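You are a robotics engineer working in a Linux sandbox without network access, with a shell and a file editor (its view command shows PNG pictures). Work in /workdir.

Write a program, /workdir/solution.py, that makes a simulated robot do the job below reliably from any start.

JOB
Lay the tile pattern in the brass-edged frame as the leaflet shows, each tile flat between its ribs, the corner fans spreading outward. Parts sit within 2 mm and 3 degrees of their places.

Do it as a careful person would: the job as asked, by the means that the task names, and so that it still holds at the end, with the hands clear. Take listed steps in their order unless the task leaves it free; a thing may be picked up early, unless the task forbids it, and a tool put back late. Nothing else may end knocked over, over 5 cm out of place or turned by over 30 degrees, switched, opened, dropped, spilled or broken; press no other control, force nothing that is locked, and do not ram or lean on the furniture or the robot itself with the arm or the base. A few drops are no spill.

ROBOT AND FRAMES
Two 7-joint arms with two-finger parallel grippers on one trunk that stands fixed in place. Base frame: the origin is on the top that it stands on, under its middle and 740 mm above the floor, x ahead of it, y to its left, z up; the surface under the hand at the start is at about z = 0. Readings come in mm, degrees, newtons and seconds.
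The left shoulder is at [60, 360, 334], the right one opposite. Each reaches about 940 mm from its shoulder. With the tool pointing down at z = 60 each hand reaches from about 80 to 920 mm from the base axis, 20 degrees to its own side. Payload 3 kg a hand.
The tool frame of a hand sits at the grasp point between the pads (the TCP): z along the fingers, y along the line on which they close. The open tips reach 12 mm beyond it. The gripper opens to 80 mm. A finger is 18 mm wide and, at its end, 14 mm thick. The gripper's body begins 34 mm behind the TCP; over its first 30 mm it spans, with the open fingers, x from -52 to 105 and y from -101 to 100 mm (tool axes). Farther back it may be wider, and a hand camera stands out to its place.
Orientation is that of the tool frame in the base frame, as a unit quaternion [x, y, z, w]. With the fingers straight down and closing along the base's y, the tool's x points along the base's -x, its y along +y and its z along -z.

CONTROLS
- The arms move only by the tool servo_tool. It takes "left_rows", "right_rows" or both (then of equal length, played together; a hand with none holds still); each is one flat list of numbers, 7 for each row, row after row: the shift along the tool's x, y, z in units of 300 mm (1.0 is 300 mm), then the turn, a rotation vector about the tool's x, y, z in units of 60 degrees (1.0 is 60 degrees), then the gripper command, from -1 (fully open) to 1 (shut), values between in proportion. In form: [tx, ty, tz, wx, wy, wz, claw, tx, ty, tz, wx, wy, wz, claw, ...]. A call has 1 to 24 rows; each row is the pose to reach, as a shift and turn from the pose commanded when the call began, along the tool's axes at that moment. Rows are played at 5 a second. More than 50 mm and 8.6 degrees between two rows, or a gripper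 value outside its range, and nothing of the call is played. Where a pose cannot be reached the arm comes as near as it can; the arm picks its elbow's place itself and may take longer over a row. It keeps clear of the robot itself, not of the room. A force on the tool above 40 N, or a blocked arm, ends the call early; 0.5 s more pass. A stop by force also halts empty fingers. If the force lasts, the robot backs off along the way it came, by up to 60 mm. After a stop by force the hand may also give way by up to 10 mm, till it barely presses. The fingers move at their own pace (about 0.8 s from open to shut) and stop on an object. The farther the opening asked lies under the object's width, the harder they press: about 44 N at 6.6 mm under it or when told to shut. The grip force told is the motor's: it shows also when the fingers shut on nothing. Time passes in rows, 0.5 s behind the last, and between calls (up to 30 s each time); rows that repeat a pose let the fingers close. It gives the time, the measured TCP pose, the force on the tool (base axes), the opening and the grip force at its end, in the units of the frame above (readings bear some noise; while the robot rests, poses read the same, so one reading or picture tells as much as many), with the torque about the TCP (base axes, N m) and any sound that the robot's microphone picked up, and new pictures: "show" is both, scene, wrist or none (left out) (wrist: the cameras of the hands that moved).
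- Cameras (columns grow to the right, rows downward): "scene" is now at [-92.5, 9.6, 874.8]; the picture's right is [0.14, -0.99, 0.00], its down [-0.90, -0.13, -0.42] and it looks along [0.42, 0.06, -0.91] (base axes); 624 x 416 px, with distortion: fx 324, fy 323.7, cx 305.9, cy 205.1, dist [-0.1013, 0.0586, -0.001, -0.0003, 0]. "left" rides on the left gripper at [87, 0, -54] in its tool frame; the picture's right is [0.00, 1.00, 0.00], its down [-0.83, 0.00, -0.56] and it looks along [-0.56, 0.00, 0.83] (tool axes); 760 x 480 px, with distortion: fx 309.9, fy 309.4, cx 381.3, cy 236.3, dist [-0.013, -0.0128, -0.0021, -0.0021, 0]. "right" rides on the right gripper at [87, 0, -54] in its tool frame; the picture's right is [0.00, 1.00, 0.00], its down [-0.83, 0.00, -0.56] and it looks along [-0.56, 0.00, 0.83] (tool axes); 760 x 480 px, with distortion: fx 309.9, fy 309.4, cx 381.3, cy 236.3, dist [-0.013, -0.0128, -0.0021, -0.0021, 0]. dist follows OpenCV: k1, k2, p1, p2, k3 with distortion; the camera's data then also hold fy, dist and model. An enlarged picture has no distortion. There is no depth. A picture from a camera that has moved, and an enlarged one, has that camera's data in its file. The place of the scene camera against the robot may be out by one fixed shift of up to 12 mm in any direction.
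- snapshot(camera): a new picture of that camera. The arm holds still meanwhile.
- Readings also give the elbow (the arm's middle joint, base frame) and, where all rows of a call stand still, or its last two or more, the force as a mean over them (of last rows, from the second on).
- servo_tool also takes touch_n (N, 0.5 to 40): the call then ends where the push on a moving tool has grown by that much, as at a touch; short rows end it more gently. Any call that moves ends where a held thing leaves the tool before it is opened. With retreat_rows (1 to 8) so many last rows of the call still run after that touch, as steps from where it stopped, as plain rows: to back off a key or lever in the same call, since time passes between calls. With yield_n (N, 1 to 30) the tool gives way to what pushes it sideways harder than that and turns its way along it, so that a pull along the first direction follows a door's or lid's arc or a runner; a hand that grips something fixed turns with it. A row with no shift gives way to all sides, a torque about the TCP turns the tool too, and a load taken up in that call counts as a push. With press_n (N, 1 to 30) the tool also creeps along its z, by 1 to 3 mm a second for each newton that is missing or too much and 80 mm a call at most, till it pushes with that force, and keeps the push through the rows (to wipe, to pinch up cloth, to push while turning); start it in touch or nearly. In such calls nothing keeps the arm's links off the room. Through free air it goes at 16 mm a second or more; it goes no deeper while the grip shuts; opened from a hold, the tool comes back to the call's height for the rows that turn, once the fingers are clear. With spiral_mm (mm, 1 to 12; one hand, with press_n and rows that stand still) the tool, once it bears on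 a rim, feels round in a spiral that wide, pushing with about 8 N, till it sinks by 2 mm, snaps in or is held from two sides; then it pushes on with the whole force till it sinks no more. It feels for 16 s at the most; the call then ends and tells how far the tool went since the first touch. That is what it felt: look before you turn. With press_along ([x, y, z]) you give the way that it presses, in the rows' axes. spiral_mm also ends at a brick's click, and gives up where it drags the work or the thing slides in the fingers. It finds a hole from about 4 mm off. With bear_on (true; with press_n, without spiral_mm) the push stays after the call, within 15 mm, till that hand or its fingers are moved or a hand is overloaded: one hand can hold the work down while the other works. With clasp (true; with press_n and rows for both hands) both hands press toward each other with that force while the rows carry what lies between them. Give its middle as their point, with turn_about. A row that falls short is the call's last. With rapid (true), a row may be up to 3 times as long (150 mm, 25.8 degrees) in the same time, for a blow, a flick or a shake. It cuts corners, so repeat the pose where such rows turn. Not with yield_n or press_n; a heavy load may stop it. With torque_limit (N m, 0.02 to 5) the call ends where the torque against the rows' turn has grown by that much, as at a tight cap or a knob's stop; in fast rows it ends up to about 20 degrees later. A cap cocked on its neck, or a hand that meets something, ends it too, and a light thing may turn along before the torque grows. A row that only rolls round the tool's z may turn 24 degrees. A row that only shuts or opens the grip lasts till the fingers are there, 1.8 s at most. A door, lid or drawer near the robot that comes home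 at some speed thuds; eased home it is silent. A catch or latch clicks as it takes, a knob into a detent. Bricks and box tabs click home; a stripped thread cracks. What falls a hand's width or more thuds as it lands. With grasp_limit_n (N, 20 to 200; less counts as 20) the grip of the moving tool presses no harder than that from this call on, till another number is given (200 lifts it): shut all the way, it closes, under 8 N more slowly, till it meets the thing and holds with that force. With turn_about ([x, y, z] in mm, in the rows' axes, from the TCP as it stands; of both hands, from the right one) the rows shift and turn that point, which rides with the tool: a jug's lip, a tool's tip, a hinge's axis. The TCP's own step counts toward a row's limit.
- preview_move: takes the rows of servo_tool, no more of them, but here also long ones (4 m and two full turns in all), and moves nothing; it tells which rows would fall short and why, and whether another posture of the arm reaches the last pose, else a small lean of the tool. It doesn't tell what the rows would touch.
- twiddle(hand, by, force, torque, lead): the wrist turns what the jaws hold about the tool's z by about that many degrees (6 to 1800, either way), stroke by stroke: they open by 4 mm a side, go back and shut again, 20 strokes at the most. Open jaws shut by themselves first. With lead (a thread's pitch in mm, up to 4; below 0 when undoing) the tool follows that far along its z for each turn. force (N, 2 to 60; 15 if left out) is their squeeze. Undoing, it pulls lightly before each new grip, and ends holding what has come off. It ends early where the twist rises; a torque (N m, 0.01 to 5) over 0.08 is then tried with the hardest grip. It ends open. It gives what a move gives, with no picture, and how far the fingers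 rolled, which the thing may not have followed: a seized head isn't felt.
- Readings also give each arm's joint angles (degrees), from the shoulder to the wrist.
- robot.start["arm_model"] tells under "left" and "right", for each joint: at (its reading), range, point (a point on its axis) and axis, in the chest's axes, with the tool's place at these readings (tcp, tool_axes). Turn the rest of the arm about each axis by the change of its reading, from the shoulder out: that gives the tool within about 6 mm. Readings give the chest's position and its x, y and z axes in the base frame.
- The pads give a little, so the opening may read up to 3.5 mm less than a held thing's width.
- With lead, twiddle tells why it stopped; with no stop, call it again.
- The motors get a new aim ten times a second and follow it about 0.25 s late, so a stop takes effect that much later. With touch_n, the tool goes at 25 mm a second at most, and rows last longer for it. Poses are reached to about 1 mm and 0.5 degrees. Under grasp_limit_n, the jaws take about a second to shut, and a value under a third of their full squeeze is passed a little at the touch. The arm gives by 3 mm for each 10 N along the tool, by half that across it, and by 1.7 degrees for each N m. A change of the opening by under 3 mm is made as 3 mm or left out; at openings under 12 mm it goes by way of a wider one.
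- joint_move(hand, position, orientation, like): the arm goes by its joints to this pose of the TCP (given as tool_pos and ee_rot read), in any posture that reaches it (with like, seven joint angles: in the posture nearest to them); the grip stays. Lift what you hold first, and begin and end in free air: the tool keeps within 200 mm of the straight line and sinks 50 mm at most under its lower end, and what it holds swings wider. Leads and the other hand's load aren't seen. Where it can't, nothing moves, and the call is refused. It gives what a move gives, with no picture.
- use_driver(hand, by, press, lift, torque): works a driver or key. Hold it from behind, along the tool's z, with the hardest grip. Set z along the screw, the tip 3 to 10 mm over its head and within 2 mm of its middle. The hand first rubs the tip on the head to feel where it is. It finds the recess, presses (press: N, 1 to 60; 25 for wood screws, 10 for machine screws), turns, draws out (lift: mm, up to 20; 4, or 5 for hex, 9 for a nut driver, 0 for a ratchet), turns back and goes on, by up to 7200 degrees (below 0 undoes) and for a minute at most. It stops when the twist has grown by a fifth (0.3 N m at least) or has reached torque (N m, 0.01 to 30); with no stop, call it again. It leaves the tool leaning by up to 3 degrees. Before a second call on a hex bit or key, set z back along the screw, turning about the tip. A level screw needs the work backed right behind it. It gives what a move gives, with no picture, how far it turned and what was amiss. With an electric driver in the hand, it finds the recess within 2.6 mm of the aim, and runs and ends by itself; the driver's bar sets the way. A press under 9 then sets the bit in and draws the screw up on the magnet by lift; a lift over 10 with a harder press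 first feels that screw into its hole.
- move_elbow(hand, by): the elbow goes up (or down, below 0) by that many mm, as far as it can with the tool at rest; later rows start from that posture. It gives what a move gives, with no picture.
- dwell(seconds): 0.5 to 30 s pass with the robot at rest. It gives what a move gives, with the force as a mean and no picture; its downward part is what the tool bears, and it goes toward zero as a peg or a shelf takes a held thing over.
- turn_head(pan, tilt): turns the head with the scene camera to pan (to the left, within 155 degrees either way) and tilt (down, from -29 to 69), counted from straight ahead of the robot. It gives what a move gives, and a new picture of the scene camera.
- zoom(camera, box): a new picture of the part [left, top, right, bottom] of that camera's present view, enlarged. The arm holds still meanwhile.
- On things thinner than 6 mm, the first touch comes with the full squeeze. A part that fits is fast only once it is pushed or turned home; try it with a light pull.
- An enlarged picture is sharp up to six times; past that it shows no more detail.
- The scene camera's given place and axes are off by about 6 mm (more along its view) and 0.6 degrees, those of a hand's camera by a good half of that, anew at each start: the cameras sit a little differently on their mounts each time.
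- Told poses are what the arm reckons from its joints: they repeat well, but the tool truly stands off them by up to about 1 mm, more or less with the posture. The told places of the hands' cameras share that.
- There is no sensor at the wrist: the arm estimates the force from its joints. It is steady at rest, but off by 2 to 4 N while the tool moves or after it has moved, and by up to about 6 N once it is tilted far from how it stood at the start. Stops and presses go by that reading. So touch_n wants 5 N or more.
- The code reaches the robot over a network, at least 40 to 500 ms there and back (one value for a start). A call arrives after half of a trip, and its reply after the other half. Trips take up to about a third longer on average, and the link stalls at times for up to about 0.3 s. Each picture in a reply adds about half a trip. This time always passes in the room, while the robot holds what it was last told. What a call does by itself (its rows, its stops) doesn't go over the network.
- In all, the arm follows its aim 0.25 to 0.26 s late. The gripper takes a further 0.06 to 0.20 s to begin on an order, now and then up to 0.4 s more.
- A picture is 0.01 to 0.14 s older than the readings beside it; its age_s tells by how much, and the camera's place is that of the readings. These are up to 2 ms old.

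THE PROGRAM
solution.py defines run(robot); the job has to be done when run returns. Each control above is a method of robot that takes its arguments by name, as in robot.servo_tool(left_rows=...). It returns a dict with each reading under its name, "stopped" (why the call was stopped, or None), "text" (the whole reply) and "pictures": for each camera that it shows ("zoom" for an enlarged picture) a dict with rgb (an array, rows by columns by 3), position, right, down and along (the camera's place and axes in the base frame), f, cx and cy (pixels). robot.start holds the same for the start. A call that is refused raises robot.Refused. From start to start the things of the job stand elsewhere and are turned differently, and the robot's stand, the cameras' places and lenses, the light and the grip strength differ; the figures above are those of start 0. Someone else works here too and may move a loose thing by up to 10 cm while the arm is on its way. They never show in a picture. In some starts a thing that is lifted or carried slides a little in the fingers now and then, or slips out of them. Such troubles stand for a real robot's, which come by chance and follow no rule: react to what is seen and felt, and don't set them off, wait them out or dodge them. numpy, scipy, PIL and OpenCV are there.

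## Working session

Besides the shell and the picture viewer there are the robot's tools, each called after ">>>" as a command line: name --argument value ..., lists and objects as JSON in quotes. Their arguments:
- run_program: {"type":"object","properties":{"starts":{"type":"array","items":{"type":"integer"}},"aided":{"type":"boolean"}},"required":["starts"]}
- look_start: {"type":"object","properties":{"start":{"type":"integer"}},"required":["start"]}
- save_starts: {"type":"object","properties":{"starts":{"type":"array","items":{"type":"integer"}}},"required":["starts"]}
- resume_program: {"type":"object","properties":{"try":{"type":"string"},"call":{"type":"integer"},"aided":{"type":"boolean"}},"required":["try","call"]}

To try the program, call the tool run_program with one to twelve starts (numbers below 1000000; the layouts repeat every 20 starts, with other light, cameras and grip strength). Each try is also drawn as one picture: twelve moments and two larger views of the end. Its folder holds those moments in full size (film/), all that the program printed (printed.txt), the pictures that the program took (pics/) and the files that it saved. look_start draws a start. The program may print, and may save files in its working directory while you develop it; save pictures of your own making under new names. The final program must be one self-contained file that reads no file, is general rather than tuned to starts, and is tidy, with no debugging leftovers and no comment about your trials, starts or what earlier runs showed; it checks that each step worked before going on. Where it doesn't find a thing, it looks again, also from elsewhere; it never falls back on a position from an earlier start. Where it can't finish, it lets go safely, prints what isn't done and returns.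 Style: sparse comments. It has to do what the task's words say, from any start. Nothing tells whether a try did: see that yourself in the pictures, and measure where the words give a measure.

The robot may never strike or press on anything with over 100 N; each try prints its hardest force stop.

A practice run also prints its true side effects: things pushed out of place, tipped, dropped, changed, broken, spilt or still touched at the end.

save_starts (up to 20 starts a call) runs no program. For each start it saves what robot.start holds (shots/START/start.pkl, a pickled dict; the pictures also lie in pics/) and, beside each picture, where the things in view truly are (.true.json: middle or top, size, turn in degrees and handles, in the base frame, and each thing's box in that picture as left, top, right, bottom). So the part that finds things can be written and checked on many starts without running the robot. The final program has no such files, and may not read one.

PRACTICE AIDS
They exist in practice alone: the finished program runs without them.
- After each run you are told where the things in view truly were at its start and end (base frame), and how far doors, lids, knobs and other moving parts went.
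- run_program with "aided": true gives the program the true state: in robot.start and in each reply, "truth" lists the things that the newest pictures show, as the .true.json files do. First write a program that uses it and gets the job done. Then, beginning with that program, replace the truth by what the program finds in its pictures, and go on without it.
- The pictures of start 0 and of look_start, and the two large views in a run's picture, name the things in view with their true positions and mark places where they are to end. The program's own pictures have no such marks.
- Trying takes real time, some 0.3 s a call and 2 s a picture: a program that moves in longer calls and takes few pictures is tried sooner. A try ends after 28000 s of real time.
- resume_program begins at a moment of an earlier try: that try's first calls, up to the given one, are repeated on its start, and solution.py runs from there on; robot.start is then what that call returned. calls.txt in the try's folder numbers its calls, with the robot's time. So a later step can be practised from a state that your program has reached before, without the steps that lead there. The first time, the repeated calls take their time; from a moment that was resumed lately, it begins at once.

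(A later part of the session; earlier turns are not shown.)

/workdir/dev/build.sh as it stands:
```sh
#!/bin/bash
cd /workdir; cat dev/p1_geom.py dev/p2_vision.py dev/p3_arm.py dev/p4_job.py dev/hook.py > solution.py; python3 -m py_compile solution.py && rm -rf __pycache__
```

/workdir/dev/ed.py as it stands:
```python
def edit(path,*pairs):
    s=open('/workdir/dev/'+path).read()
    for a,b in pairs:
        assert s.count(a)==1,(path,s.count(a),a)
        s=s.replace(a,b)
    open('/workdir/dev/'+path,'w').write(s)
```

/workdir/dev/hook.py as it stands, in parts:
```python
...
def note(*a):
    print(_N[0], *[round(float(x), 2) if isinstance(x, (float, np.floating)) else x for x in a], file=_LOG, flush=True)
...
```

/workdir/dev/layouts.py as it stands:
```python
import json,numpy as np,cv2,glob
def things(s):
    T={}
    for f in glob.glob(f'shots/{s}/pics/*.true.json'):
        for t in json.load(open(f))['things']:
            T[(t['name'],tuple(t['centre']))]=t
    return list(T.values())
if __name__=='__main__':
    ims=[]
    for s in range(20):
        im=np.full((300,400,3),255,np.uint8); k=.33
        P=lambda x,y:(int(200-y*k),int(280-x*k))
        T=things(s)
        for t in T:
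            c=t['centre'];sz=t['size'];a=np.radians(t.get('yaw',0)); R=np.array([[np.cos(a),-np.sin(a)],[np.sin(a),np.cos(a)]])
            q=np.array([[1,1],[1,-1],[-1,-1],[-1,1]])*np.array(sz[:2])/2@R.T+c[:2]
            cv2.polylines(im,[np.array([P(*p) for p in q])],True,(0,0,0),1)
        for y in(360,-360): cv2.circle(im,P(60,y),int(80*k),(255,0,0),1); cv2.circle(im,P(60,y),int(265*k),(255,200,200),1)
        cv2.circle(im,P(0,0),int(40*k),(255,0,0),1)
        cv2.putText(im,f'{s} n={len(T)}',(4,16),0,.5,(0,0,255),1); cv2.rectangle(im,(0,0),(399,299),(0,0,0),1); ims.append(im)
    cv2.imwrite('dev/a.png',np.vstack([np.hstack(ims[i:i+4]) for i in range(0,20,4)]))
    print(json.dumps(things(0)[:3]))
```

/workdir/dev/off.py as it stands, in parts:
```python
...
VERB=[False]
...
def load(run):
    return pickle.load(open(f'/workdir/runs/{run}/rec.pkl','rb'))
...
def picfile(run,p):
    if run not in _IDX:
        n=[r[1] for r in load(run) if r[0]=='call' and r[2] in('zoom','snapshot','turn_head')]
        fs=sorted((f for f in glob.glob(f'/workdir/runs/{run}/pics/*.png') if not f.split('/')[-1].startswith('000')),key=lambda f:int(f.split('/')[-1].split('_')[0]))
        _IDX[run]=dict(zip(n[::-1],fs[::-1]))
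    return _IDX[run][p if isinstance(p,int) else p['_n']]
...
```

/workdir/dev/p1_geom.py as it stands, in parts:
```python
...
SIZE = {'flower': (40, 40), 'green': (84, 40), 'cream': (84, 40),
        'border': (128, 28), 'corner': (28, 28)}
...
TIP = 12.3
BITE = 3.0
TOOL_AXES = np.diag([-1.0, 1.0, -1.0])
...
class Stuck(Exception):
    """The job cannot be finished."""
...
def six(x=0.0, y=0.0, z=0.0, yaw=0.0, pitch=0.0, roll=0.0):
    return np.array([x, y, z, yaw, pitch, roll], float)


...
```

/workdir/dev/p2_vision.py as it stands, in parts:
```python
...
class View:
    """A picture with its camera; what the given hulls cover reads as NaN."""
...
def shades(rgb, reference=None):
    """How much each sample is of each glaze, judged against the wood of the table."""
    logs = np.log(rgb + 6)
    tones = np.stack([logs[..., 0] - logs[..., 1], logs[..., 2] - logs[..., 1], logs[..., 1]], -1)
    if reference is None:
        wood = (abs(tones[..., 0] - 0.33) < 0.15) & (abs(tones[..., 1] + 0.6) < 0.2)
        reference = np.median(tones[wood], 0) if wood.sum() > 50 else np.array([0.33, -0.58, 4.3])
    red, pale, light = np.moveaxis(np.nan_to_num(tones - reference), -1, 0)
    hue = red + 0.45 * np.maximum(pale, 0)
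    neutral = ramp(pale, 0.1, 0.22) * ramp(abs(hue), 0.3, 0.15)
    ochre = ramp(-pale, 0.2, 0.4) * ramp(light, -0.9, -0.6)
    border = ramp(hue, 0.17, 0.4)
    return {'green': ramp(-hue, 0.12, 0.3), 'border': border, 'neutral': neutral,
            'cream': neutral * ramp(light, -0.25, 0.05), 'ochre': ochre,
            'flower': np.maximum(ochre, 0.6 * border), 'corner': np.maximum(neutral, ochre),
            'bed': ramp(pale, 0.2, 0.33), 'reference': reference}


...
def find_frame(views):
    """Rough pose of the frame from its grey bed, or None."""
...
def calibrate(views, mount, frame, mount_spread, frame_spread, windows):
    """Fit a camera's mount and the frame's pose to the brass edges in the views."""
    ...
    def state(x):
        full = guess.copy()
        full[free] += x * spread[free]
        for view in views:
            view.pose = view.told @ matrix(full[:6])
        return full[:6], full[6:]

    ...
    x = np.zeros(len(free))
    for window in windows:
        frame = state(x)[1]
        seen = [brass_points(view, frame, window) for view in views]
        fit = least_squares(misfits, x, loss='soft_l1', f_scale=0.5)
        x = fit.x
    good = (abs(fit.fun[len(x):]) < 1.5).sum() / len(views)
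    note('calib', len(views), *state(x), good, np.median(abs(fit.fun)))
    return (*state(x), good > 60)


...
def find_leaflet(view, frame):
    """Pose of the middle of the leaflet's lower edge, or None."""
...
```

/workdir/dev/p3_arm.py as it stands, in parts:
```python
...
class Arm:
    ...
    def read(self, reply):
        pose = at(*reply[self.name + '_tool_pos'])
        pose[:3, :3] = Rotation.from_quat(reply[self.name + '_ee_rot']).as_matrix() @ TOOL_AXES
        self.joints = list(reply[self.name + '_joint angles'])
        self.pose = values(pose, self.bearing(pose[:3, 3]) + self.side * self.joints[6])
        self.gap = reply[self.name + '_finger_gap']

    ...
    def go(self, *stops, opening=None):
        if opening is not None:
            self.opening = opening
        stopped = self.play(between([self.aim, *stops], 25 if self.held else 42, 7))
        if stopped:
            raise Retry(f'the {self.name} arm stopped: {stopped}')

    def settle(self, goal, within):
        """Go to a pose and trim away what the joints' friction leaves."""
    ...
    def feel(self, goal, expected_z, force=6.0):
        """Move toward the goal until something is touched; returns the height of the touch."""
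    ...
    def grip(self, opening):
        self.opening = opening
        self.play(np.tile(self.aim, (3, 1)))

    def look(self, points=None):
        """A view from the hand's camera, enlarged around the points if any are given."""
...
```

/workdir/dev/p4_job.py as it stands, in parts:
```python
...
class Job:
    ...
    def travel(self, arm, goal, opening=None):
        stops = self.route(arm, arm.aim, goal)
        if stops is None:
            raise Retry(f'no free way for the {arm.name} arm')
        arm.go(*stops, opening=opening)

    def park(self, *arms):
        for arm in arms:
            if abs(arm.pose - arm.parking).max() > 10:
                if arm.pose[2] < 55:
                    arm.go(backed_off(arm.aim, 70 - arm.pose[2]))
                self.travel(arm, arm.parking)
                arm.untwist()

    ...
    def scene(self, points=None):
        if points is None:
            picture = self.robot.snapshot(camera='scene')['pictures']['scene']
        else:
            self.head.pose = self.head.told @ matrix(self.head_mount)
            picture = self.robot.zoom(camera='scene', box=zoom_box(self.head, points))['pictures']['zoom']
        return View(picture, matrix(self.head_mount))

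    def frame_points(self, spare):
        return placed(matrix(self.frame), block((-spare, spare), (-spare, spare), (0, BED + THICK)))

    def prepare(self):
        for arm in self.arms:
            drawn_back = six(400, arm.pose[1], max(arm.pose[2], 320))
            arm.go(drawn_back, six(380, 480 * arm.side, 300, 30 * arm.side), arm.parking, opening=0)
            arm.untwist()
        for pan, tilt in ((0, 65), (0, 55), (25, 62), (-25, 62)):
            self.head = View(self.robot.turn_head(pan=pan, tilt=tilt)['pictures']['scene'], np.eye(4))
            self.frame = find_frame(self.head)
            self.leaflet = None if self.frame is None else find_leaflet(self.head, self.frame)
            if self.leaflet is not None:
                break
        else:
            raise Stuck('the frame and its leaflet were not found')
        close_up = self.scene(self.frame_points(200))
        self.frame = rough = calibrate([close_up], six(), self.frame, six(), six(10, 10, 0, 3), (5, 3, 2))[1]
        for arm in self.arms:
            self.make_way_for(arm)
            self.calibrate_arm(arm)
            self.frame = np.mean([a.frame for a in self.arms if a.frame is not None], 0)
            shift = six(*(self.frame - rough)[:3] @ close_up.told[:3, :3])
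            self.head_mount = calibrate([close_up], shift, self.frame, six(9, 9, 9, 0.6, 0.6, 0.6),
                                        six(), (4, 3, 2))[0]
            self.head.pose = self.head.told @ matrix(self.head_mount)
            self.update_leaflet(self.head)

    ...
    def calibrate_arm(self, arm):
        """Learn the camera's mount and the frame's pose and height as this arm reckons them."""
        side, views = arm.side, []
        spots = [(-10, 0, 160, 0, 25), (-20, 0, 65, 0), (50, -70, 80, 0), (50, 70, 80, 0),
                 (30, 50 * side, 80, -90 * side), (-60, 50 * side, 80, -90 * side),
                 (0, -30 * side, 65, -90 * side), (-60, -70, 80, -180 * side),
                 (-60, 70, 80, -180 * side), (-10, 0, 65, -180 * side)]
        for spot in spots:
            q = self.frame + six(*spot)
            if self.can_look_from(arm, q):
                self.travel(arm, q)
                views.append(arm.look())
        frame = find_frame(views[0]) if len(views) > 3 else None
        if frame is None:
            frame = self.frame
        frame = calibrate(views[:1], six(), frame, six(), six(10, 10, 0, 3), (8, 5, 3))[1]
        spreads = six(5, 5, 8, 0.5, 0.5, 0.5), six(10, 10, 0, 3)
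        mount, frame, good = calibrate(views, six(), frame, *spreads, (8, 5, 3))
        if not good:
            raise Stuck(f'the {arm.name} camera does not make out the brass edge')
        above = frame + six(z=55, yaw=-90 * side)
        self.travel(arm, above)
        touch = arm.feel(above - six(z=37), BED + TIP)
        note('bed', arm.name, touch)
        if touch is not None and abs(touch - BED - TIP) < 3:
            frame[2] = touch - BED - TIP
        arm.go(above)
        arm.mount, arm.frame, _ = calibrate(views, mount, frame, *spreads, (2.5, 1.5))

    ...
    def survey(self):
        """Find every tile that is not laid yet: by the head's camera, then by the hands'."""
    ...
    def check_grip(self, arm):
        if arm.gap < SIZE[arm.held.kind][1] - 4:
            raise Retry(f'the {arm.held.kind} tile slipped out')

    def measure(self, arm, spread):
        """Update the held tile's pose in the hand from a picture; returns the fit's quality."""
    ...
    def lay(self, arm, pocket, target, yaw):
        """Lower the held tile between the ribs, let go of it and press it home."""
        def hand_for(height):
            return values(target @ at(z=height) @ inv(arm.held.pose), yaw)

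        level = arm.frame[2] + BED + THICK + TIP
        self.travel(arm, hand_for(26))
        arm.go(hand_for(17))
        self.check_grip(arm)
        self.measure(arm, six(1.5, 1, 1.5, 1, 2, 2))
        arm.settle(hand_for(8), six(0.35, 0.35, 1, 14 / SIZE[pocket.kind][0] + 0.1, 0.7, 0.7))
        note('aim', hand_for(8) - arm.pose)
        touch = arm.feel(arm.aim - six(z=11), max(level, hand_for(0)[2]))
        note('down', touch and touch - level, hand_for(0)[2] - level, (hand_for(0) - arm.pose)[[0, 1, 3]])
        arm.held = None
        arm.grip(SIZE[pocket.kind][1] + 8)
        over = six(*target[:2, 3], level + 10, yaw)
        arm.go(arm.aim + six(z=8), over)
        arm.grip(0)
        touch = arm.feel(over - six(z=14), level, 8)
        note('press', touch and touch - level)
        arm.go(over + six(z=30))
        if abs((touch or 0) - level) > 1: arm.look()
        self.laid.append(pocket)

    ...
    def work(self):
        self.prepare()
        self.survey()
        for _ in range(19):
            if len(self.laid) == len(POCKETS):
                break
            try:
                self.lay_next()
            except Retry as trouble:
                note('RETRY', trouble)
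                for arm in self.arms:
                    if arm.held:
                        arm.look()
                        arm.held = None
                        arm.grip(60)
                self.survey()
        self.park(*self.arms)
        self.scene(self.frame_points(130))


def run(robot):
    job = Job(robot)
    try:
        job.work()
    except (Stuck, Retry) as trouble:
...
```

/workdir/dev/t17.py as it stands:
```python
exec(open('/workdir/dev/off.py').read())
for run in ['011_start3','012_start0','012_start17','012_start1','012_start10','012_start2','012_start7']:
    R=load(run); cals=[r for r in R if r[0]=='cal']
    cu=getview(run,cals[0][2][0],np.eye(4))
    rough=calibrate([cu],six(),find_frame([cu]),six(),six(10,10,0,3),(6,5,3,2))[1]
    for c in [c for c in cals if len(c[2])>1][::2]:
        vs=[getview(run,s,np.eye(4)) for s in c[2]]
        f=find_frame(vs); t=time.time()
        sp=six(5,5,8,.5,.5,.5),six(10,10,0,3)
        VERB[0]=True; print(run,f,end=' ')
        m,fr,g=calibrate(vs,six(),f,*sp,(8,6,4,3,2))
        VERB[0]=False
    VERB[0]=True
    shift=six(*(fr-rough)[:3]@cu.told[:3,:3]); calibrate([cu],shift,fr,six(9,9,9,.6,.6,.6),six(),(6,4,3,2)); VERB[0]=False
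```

View /workdir/dev/a.png

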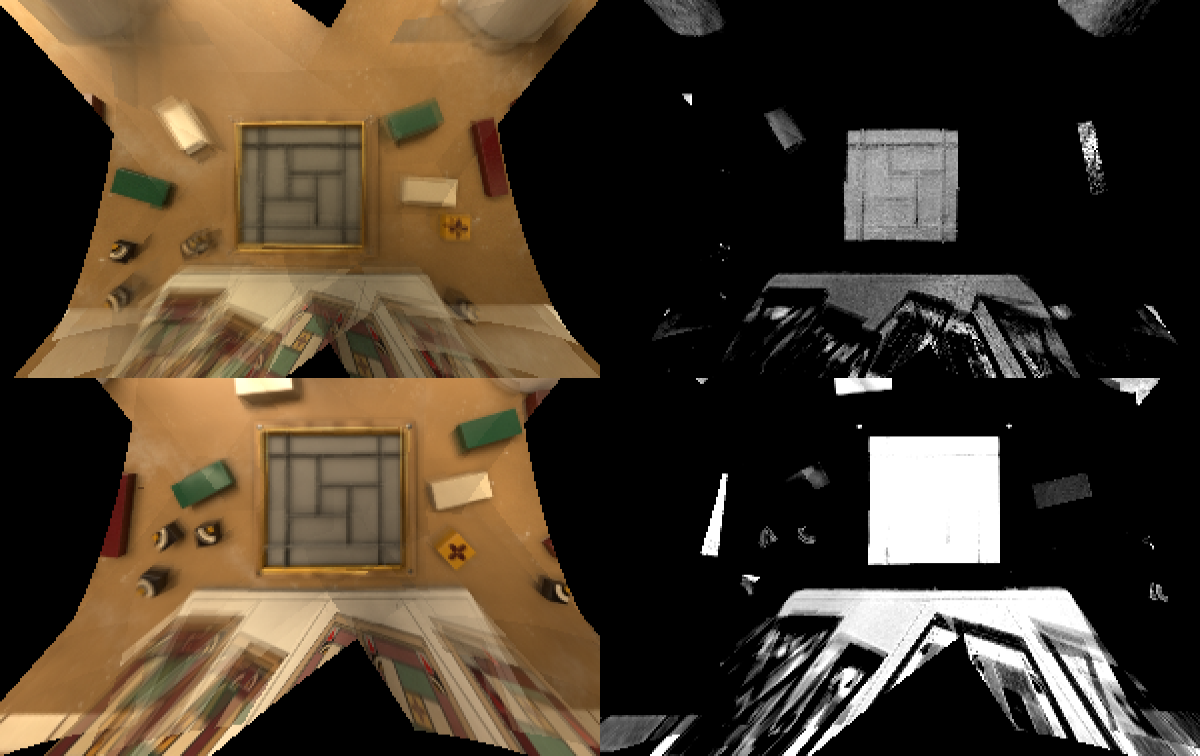

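```bash
cd /workdir; sed -i "s/'bed': ramp(pale, 0.2, 0.33)/'bed': ramp(pale, 0.12, 0.25)/" dev/p2_vision.py; python3 dev/t17.py | sed -E 's/ +/ /g'; cat > dev/t19.py <<'E'
exec(open('/workdir/dev/off.py').read())
for s in range(20):
    st=pickle.load(open(f'/workdir/shots/{s}/start.pkl','rb'))
    v=View(st['pictures']['scene'],np.eye(4)); f=find_frame([v]); print(s,None if f is None else f[[0,1,3]],end='; ')
for f in sorted(glob.glob('/workdir/runs/01[12]*/rec.pkl')):
    run=f.split('/')[-2]; R=load(run)
    n=[r for r in R if r[0]=='call' and r[2]=='turn_head'][0][1]
    pf=picfile(run,n); p=json.load(open(pf[:-3]+'json')); p['rgb']=cv2.imread(pf)[...,::-1]
    v=View(p,np.eye(4)); fr=find_frame([v]); VERB[0]=True; print(run,fr,end=' '); find_leaflet(v,fr)
E
python3 dev/t19.py | sed -E 's/ +/ /g'
```

```text
011_start3 [405. 3. 0. -6. 0. 0.] calib 10 [ 3.2 -2.01 -12.67 -0.3 -0.04 -0.6 ] [406.18 -0.32 0. 0.15 0. 0. ] 167.7 0.56
calib 1 [ 3.28 5.63 -12.11 0.47 0.14 -0.27] [406.18 -0.32 0. 0.15 0. 0. ] 357.0 0.22
012_start0 [309. 51. 0. 0. 0. 0.] calib 10 [ 0.98 -0.99 4.64 0.34 -0.27 -0.22] [305.44 50.06 0. -0.06 0. 0. ] 159.4 0.5
012_start0 [306. 51. 0. 0. 0. 0.] calib 10 [ 0.28 0.61 2.33 -0.17 -0.23 -0.11] [305.55 50.91 0. 0.12 0. 0. ] 163.7 0.46
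calib 1 [ -2.78 -10.89 3.24 -0.07 -0.43 0.3 ] [305.55 50.91 0. 0.12 0. 0. ] 360.0 0.14
012_start17 [306. 0. 0. 0. 0. 0.] calib 10 [ 0.12 -3.06 -1.82 0.05 -0.08 0.19] [304.49 0.42 0. -0.05 0. 0. ] 168.5 0.42
012_start17 [303. 0. 0. 0. 0. 0.] calib 10 [-2.26 -0.19 -6.37 0.02 0.11 -0.41] [304.97 0.24 0. 0.09 0. 0. ] 170.4 0.43
calib 1 [-6.21 5.58 -3.84 -0.25 -0.32 1.22] [304.97 0.24 0. 0.09 0. 0. ] 351.0 0.38
012_start1 [306. 150. 0. 0. 0. 0.] calib 8 [ 0.23 -0.29 -4.02 -0.09 0.19 -0.1 ] [305.57 149.92 0. -0.04 0. 0. ] 169.38 0.57
012_start1 [309. 150. 0. 0. 0. 0.] calib 10 [ 1.87 -1.16 3.21 -0.11 0.06 0.28] [304.88 150.01 0. 0.1 0. 0. ] 163.8 0.5
calib 1 [ -6.39 6.9 -21.28 -0.25 -0.16 -0.47] [304.88 150.01 0. 0.1 0. 0. ] 361.0 0.19
012_start10 [354. -48. 0. 0. 0. 0.] calib 10 [ 0.79 3.67 1.87 0.15 -0.29 0. ] [355.37 -49.68 0. 0.04 0. 0. ] 156.4 0.51
012_start10 [354. -48. 0. 0. 0. 0.] calib 10 [-4.17 -0.06 -1.61 0.04 0.03 -0.43] [355.81 -49.59 0. 0.06 0. 0. ] 160.7 0.53
calib 1 [-6.91 -3.56 12.98 -0.27 -0.16 -0.22] [355.81 -49.59 0. 0.06 0. 0. ] 364.0 0.25
012_start2 [408. 150. 0. 4. 0. 0.] calib 10 [-4.18 2.31 -5.34 -0.15 0.02 0.11] [405.3 149.95 0. 0.07 0. 0. ] 170.9 0.46
012_start2 [405. 150. 0. 0. 0. 0.] calib 10 [-2.52 -3. -2.24 0.13 -0.16 -0.42] [405.58 149.75 0. -0.05 0. 0. ] 168.2 0.48
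calib 1 [ 3.43 -2.03 -2.42 0.37 -0.34 -0.23] [405.58 149.75 0. -0.05 0. 0. ] 367.0 0.18
012_start7 [405. -51. 0. 0. 0. 0.] calib 10 [ 0.51 0.86 -3.06 0.24 -0.07 -0.01] [405.17 -50.03 0. -0.03 0. 0. ] 163.7 0.46
012_start7 [405. -48. 0. 0. 0. 0.] calib 10 [-0.59 0.26 -1.14 -0.08 0.38 0.17] [404.95 -49.41 0. 0.03 0. 0. ] 166.4 0.45
calib 1 [ 6.77 -6.35 6.89 -0.29 0.1 -0.17] [404.95 -49.41 0. 0.03 0. 0. ] 360.0 0.25
0 [291. 39. 0.]; 1 [324. 144. 0.]; 2 [408. 147. 0.]; 3 [417. 6. 0.]; 4 [402. 51. 0.]; 5 [411. 36. 0.]; 6 [393. 54. 0.]; 7 [402. -39. 0.]; 8 [399. 48. 0.]; 9 [414. 111. 0.]; 10 [354. -60. 0.]; 11 [414. 0. 0.]; 12 [417. 141. 0.]; 13 [396. 108. 0.]; 14 [354. -42. 0.]; 15 [399. 48. -2.]; 16 [393. 3. 0.]; 17 [288. -9. 0.]; 18 [390. 30. 0.]; 19 [363. 6. 0.]; 011_start3 [417. 6. 0. 0. 0. 0.] leaflet [568.35 9.11 0. 0.54 0. 0. ] 0.92 [0.72 0.79 0.79]
012_start0 [288. 42. 0. 0. 0. 0.] leaflet [433.33 34.14 0. -0.39 0. 0. ] 0.97 [0.75 0.8 0.81]
012_start1 [321. 141. 0. 0. 0. 0.] leaflet [473.37 139.75 0. -0.35 0. 0. ] 0.94 [0.75 0.81 0.79]
012_start10 [354. -60. 0. 0. 0. 0.] leaflet [505.15 -74.83 0. -1.02 0. 0. ] 0.9 [0.74 0.8 0.8 ]
012_start17 [288. -12. 0. 0. 0. 0.] leaflet [438.38 -11.54 0. 0. 0. 0. ] 0.95 [0.73 0.8 0.78]
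012_start2 [408. 147. 0. 0. 0. 0.] leaflet [557.72 148.85 0. 0.03 0. 0. ] 0.94 [0.75 0.79 0.78]
012_start7 [402. -39. 0. 0. 0. 0.] leaflet [553.8 -40.67 0. -0.57 0. 0. ] 0.92 [0.73 0.82 0.79]
```

```bash
cd /workdir; cat > /tmp/e.py <<'E'
exec(open('/workdir/dev/ed.py').read())
edit('p1_geom.py',("BITE = 3.0","BITE = 9.0"))
edit('p2_vision.py',("return (*state(x), good > 60)","return (*state(x), good > 120)"))
edit('p4_job.py',
("self.frame = find_frame(self.head)","self.frame = find_frame([self.head])"),
("six(10, 10, 0, 3), (5, 3, 2))[1]","six(10, 10, 0, 3), (6, 5, 3, 2))[1]"),
("six(), (4, 3, 2))[0]","six(), (6, 4, 3, 2))[0]"),
('''        frame = find_frame(views[0]) if len(views) > 3 else None
        if frame is None:
            frame = self.frame
        frame = calibrate(views[:1], six(), frame, six(), six(10, 10, 0, 3), (8, 5, 3))[1]
        spreads = six(5, 5, 8, 0.5, 0.5, 0.5), six(10, 10, 0, 3)
        mount, frame, good = calibrate(views, six(), frame, *spreads, (8, 5, 3))
''','''        frame = find_frame(views) if len(views) > 3 else None
        frame = self.frame if frame is None else np.r_[frame[:3], self.frame[3:]]
        spreads = six(5, 5, 8, 0.5, 0.5, 0.5), six(10, 10, 0, 3)
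        mount, frame, good = calibrate(views, six(), frame, *spreads, (8, 6, 4, 3))
'''),
('''        self.travel(arm, hand_for(26))
        arm.go(hand_for(17))
        self.check_grip(arm)
        self.measure(arm, six(1.5, 1, 1.5, 1, 2, 2))
        arm.settle(hand_for(8), six(0.35, 0.35, 1, 14 / SIZE[pocket.kind][0] + 0.1, 0.7, 0.7))
        note('aim', hand_for(8) - arm.pose)
        touch = arm.feel(arm.aim - six(z=11), max(level, hand_for(0)[2]))
''','''        self.travel(arm, hand_for(26))
        self.check_grip(arm)
        self.measure(arm, six(3, 1, 3, 1, 5, 2))
        self.measure(arm, six(1.5, 1, 1.5, 1, 2, 2))
        ready = hand_for(max(8, level + 3 - hand_for(0)[2]))
        arm.settle(ready, six(0.35, 0.35, 1, 14 / SIZE[pocket.kind][0] + 0.1, 0.7, 0.7))
        note('aim', ready - arm.pose)
        touch = arm.feel(arm.aim - six(z=14), max(level, hand_for(0)[2]))
'''),
('''                        arm.grip(60)
                self.survey()''','''                        arm.grip(60)
                        if abs(arm.pose - self.frame)[:2].max() < 140:
                            self.travel(arm, self.frame + six(25, 0, 170, 0, 25), opening=0)
                            arm.look()
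                            self.travel(arm, self.frame + six(0, 0, 130, -90 * arm.side, 20), opening=0)
                            arm.look()
                            self.park(arm)
                            self.scene(self.frame_points(150))
                            raise Stuck('dropped on the frame')
                self.survey()'''))
E
python3 /tmp/e.py; dev/build.sh
```

```text
(no output)
```

>>> run_program --starts '[0,2,10,17,3,5]'

```text
start 0: the program ran to its end; ended at 343 s after 219 calls; force stops 0; side effects: none; picture: runs/013_start0/film.png
truly, at the start (base frame, mm): flower tile middle [385.0, 229.0, 6.0], turned -138.0 degrees; oblong tile middle [199.0, 280.0, 6.0], turned -74.0 degrees; border tile middle [203.0, 367.0, 6.0], turned 7.0 degrees; corner tile middle [360.0, -139.0, 6.0], turned -79.0 degrees; oblong tile middle [123.0, -53.0, 6.0], turned -84.0 degrees; border tile middle [354.0, 428.0, 6.0], turned -58.0 degrees; corner tile middle [362.0, -200.0, 6.0], turned 38.0 degrees; oblong tile middle [282.0, -146.0, 6.0], turned -62.0 degrees; border tile middle [327.0, -277.0, 6.0], turned -7.0 degrees; corner tile middle [449.0, 379.0, 6.0], turned -102.0 degrees; oblong tile middle [292.0, 237.0, 6.0], turned -77.0 degrees; border tile middle [357.0, -358.0, 6.0], turned 14.0 degrees; corner tile middle [433.0, -223.0, 6.0], turned 81.0 degrees; leaflet middle [547.0, 42.0, 133.0], turned -90.0 degrees
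truly, at the end (base frame, mm): flower tile middle [305.0, 51.0, 18.0], turned 179.0 degrees; oblong tile middle [262.0, 72.0, 18.0], turned -90.0 degrees; border tile middle [203.0, 367.0, 6.0], turned 7.0 degrees; corner tile middle [360.0, -139.0, 6.0], turned -79.0 degrees; oblong tile middle [123.0, -53.0, 6.0], turned -84.0 degrees; border tile middle [354.0, 428.0, 6.0], turned -58.0 degrees; corner tile middle [362.0, -200.0, 6.0], turned 38.0 degrees; oblong tile middle [349.0, 28.0, 18.0], turned -90.0 degrees; corner tile middle [449.0, 379.0, 6.0], turned -102.0 degrees; oblong tile middle [283.0, 6.0, 18.0], turned -179.0 degrees; corner tile middle [433.0, -223.0, 6.0], turned 81.0 degrees; leaflet middle [547.0, 42.0, 133.0], turned -90.0 degrees
Not finished: no free way for the right arm

start 2: the program ran to its end; ended at 554 s after 405 calls; force stops 1, the hardest at 40 N; side effects: none; picture: runs/013_start2/film.png
truly, at the start (base frame, mm): flower tile middle [431.0, 372.0, 6.0], turned -116.0 degrees; oblong tile middle [246.0, 368.0, 6.0], turned -111.0 degrees; border tile middle [394.0, 454.0, 6.0], turned -3.0 degrees; corner tile middle [492.0, -24.0, 6.0], turned -59.0 degrees; oblong tile middle [364.0, -58.0, 6.0], turned -94.0 degrees; border tile middle [318.0, 566.0, 6.0], turned 29.0 degrees; corner tile middle [546.0, -102.0, 6.0], turned 35.0 degrees; oblong tile middle [429.0, -57.0, 6.0], turned -91.0 degrees; border tile middle [402.0, -169.0, 6.0], turned -10.0 degrees; corner tile middle [544.0, 449.0, 6.0], turned 179.0 degrees; oblong tile middle [342.0, 358.0, 6.0], turned -110.0 degrees; border tile middle [390.0, -252.0, 6.0], turned 19.0 degrees; corner tile middle [525.0, -153.0, 6.0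], turned -89.0 degrees; leaflet middle [654.0, 150.0, 133.0], turned -90.0 degrees
truly, at the end (base frame, mm): flower tile middle [405.0, 150.0, 18.0], turned -90.0 degrees; oblong tile middle [362.0, 172.0, 18.0], turned -90.0 degrees; border tile middle [323.0, 150.0, 18.0], turned -90.0 degrees; corner tile middle [486.0, 68.0, 18.0], turned -90.0 degrees; oblong tile middle [383.0, 106.0, 18.0], turned 0.0 degrees; border tile middle [487.0, 150.0, 18.0], turned -90.0 degrees; corner tile middle [546.0, -102.0, 6.0], turned 35.0 degrees; oblong tile middle [449.0, 128.0, 18.0], turned -90.0 degrees; border tile middle [405.0, 233.0, 18.0], turned 0.0 degrees; corner tile middle [323.0, 68.0, 18.0], turned -180.0 degrees; oblong tile middle [428.0, 194.0, 18.0], turned -180.0 degrees; border tile middle [406.0, 68.0, 18.0], turned 0.0 degrees; corner tile middle [525.0, -153.0, 6.0], turned -89.0 degrees
Not finished: dropped on the frame

start 10: the program ran to its end; ended at 783 s after 547 calls; force stops 1, the hardest at 40 N; side effects: none; picture: runs/013_start10/film.png
truly, at the start (base frame, mm): flower tile middle [352.0, 180.0, 6.0], turned -92.0 degrees; oblong tile middle [191.0, 146.0, 6.0], turned 135.0 degrees; border tile middle [362.0, 283.0, 6.0], turned -11.0 degrees; corner tile middle [441.0, -225.0, 6.0], turned -68.0 degrees; oblong tile middle [241.0, -288.0, 6.0], turned -63.0 degrees; border tile middle [378.0, 362.0, 6.0], turned -22.0 degrees; corner tile middle [460.0, -352.0, 6.0], turned 46.0 degrees; oblong tile middle [342.0, -249.0, 6.0], turned -96.0 degrees; border tile middle [247.0, -390.0, 6.0], turned -14.0 degrees; corner tile middle [574.0, 192.0, 6.0], turned -33.0 degrees; oblong tile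 middle [287.0, 182.0, 6.0], turned -104.0 degrees; border tile middle [280.0, -484.0, 6.0], turned 154.0 degrees; corner tile middle [412.0, -450.0, 6.0], turned -136.0 degrees; leaflet middle [599.0, -65.0, 133.0], turned -91.0 degrees
truly, at the end (base frame, mm): flower tile middle [356.0, -50.0, 18.0], turned -90.0 degrees; oblong tile middle [398.0, -73.0, 18.0], turned 90.0 degrees; border tile middle [355.0, -132.0, 18.0], turned 0.0 degrees; corner tile middle [436.0, 32.0, 18.0], turned 0.0 degrees; oblong tile middle [378.0, -6.0, 18.0], turned 0.0 degrees; border tile middle [355.0, 33.0, 18.0], turned 0.0 degrees; corner tile middle [273.0, 32.0, 18.0], turned 90.0 degrees; oblong tile middle [311.0, -28.0, 18.0], turned -90.0 degrees; border tile middle [438.0, -50.0, 18.0], turned -90.0 degrees; corner tile middle [574.0, 192.0, 6.0], turned -33.0 degrees; oblong tile middle [333.0, -93.0, 18.0], turned 180.0 degrees; border tile middle [273.0, -50.0, 18.0], turned 91.0 degrees; corner tile middle [437.0, -132.0, 18.0], turned -90.0 degrees
Not finished: no way to take a corner tile

start 17: the program ran to its end; ended at 706 s after 507 calls; force stops 2, the hardest at 40 N; side effects: none; picture: runs/013_start17/film.png
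truly, at the start (base frame, mm): flower tile middle [398.0, 238.0, 6.0], turned 89.0 degrees; oblong tile middle [129.0, 217.0, 6.0], turned -85.0 degrees; border tile middle [250.0, 315.0, 6.0], turned -11.0 degrees; corner tile middle [337.0, -188.0, 6.0], turned 85.0 degrees; oblong tile middle [119.0, -154.0, 6.0], turned -120.0 degrees; border tile middle [247.0, 404.0, 6.0], turned 26.0 degrees; corner tile middle [458.0, -272.0, 6.0], turned -75.0 degrees; oblong tile middle [247.0, -213.0, 6.0], turned -57.0 degrees; border tile middle [255.0, -312.0, 6.0], turned 3.0 degrees; corner tile middle [339.0, 179.0, 6.0], turned 149.0 degrees; oblong tile middle [242.0, 200.0, 6.0], turned -89.0 degrees; border tile middle [401.0, -406.0, 6.0], turned -10.0 degrees; corner tile middle [566.0, -244.0, 6.0], turned 94.0 degrees; leaflet middle [554.0, 0.0, 133.0], turned -90.0 degrees
truly, at the end (base frame, mm): flower tile middle [305.0, 0.0, 18.0], turned 89.0 degrees; oblong tile middle [349.0, -23.0, 18.0], turned -90.0 degrees; border tile middle [223.0, 1.0, 18.0], turned 90.0 degrees; corner tile middle [223.0, 81.0, 18.0], turned 89.0 degrees; oblong tile middle [327.0, 43.0, 18.0], turned 180.0 degrees; border tile middle [387.0, 0.0, 18.0], turned 90.0 degrees; corner tile middle [387.0, -83.0, 18.0], turned -90.0 degrees; oblong tile middle [261.0, 23.0, 18.0], turned -91.0 degrees; border tile middle [305.0, 82.0, 18.0], turned 0.0 degrees; corner tile middle [222.0, -83.0, 18.0], turned -180.0 degrees; oblong tile middle [283.0, -43.0, 18.0], turned -180.0 degrees; border tile middle [305.0, -81.0, 18.0], turned 0.0 degrees; corner tile middle [388.0, 82.0, 18.0], turned -1.0 degrees

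start 3: the program ran to its end; ended at 538 s after 396 calls; force stops 0; side effects: none; picture: runs/013_start3/film.png
truly, at the start (base frame, mm): flower tile middle [473.0, 253.0, 6.0], turned -91.0 degrees; oblong tile middle [294.0, 182.0, 6.0], turned -70.0 degrees; border tile middle [358.0, 307.0, 6.0], turned 12.0 degrees; corner tile middle [511.0, -173.0, 6.0], turned -74.0 degrees; oblong tile middle [304.0, -196.0, 6.0], turned -149.0 degrees; border tile middle [314.0, 375.0, 6.0], turned -174.0 degrees; corner tile middle [517.0, -285.0, 6.0], turned -13.0 degrees; oblong tile middle [410.0, -254.0, 6.0], turned -106.0 degrees; border tile middle [317.0, -353.0, 6.0], turned 1.0 degrees; corner tile middle [619.0, 275.0, 6.0], turned -109.0 degrees; oblong tile middle [413.0, 208.0, 6.0], turned -93.0 degrees; border tile middle [399.0, -403.0, 6.0], turned 1.0 degrees; corner tile middle [597.0, -294.0, 6.0], turned 67.0 degrees; leaflet middle [654.0, 0.0, 133.0], turned -90.0 degrees
truly, at the end (base frame, mm): flower tile middle [405.0, -1.0, 18.0], turned -91.0 degrees; oblong tile middle [448.0, -22.0, 18.0], turned -90.0 degrees; border tile middle [405.0, 82.0, 18.0], turned 0.0 degrees; corner tile middle [487.0, 82.0, 18.0], turned 0.0 degrees; oblong tile middle [383.0, -44.0, 18.0], turned 179.0 degrees; border tile middle [487.0, 1.0, 18.0], turned -90.0 degrees; corner tile middle [487.0, -81.0, 18.0], turned -89.0 degrees; oblong tile middle [361.0, 22.0, 18.0], turned -90.0 degrees; border tile middle [322.0, -1.0, 18.0], turned -90.0 degrees; corner tile middle [619.0, 275.0, 6.0], turned -109.0 degrees; oblong tile middle [428.0, 44.0, 18.0], turned 0.0 degrees; border tile middle [405.0, -82.0, 18.0], turned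 1.0 degrees; corner tile middle [323.0, 82.0, 18.0], turned 90.0 degrees
Not finished: no way to take a corner tile

start 5: the program ran to its end; ended at 616 s after 404 calls; force stops 0; side effects: none; picture: runs/013_start5/film.png
truly, at the start (base frame, mm): flower tile middle [499.0, 225.0, 6.0], turned 139.0 degrees; oblong tile middle [256.0, 283.0, 6.0], turned -58.0 degrees; border tile middle [391.0, 387.0, 6.0], turned -5.0 degrees; corner tile middle [470.0, -172.0, 6.0], turned -77.0 degrees; oblong tile middle [245.0, -148.0, 6.0], turned -90.0 degrees; border tile middle [339.0, 453.0, 6.0], turned -2.0 degrees; corner tile middle [515.0, -221.0, 6.0], turned 9.0 degrees; oblong tile middle [333.0, -186.0, 6.0], turned -116.0 degrees; border tile middle [392.0, -271.0, 6.0], turned 8.0 degrees; corner tile middle [475.0, 310.0, 6.0], turned -72.0 degrees; oblong tile middle [409.0, 238.0, 6.0], turned -97.0 degrees; border tile middle [448.0, -371.0, 6.0], turned 7.0 degrees; corner tile middle [608.0, -276.0, 6.0], turned 45.0 degrees; leaflet middle [651.0, 22.0, 133.0], turned -90.0 degrees
truly, at the end (base frame, mm): flower tile middle [406.0, 50.0, 18.0], turned 90.0 degrees; oblong tile middle [449.0, 27.0, 18.0], turned -90.0 degrees; border tile middle [406.0, 132.0, 18.0], turned 0.0 degrees; corner tile middle [487.0, -32.0, 18.0], turned -92.0 degrees; oblong tile middle [383.0, 7.0, 18.0], turned 0.0 degrees; border tile middle [488.0, 50.0, 18.0], turned -90.0 degrees; corner tile middle [323.0, 132.0, 18.0], turned 91.0 degrees; oblong tile middle [362.0, 73.0, 18.0], turned -90.0 degrees; border tile middle [406.0, -31.0, 18.0], turned 0.0 degrees; corner tile middle [487.0, 132.0, 18.0], turned 1.0 degrees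; oblong tile middle [428.0, 93.0, 18.0], turned 0.0 degrees; border tile middle [323.0, 50.0, 18.0], turned 90.0 degrees; corner tile middle [323.0, -33.0, 18.0], turned -179.0 degrees
```

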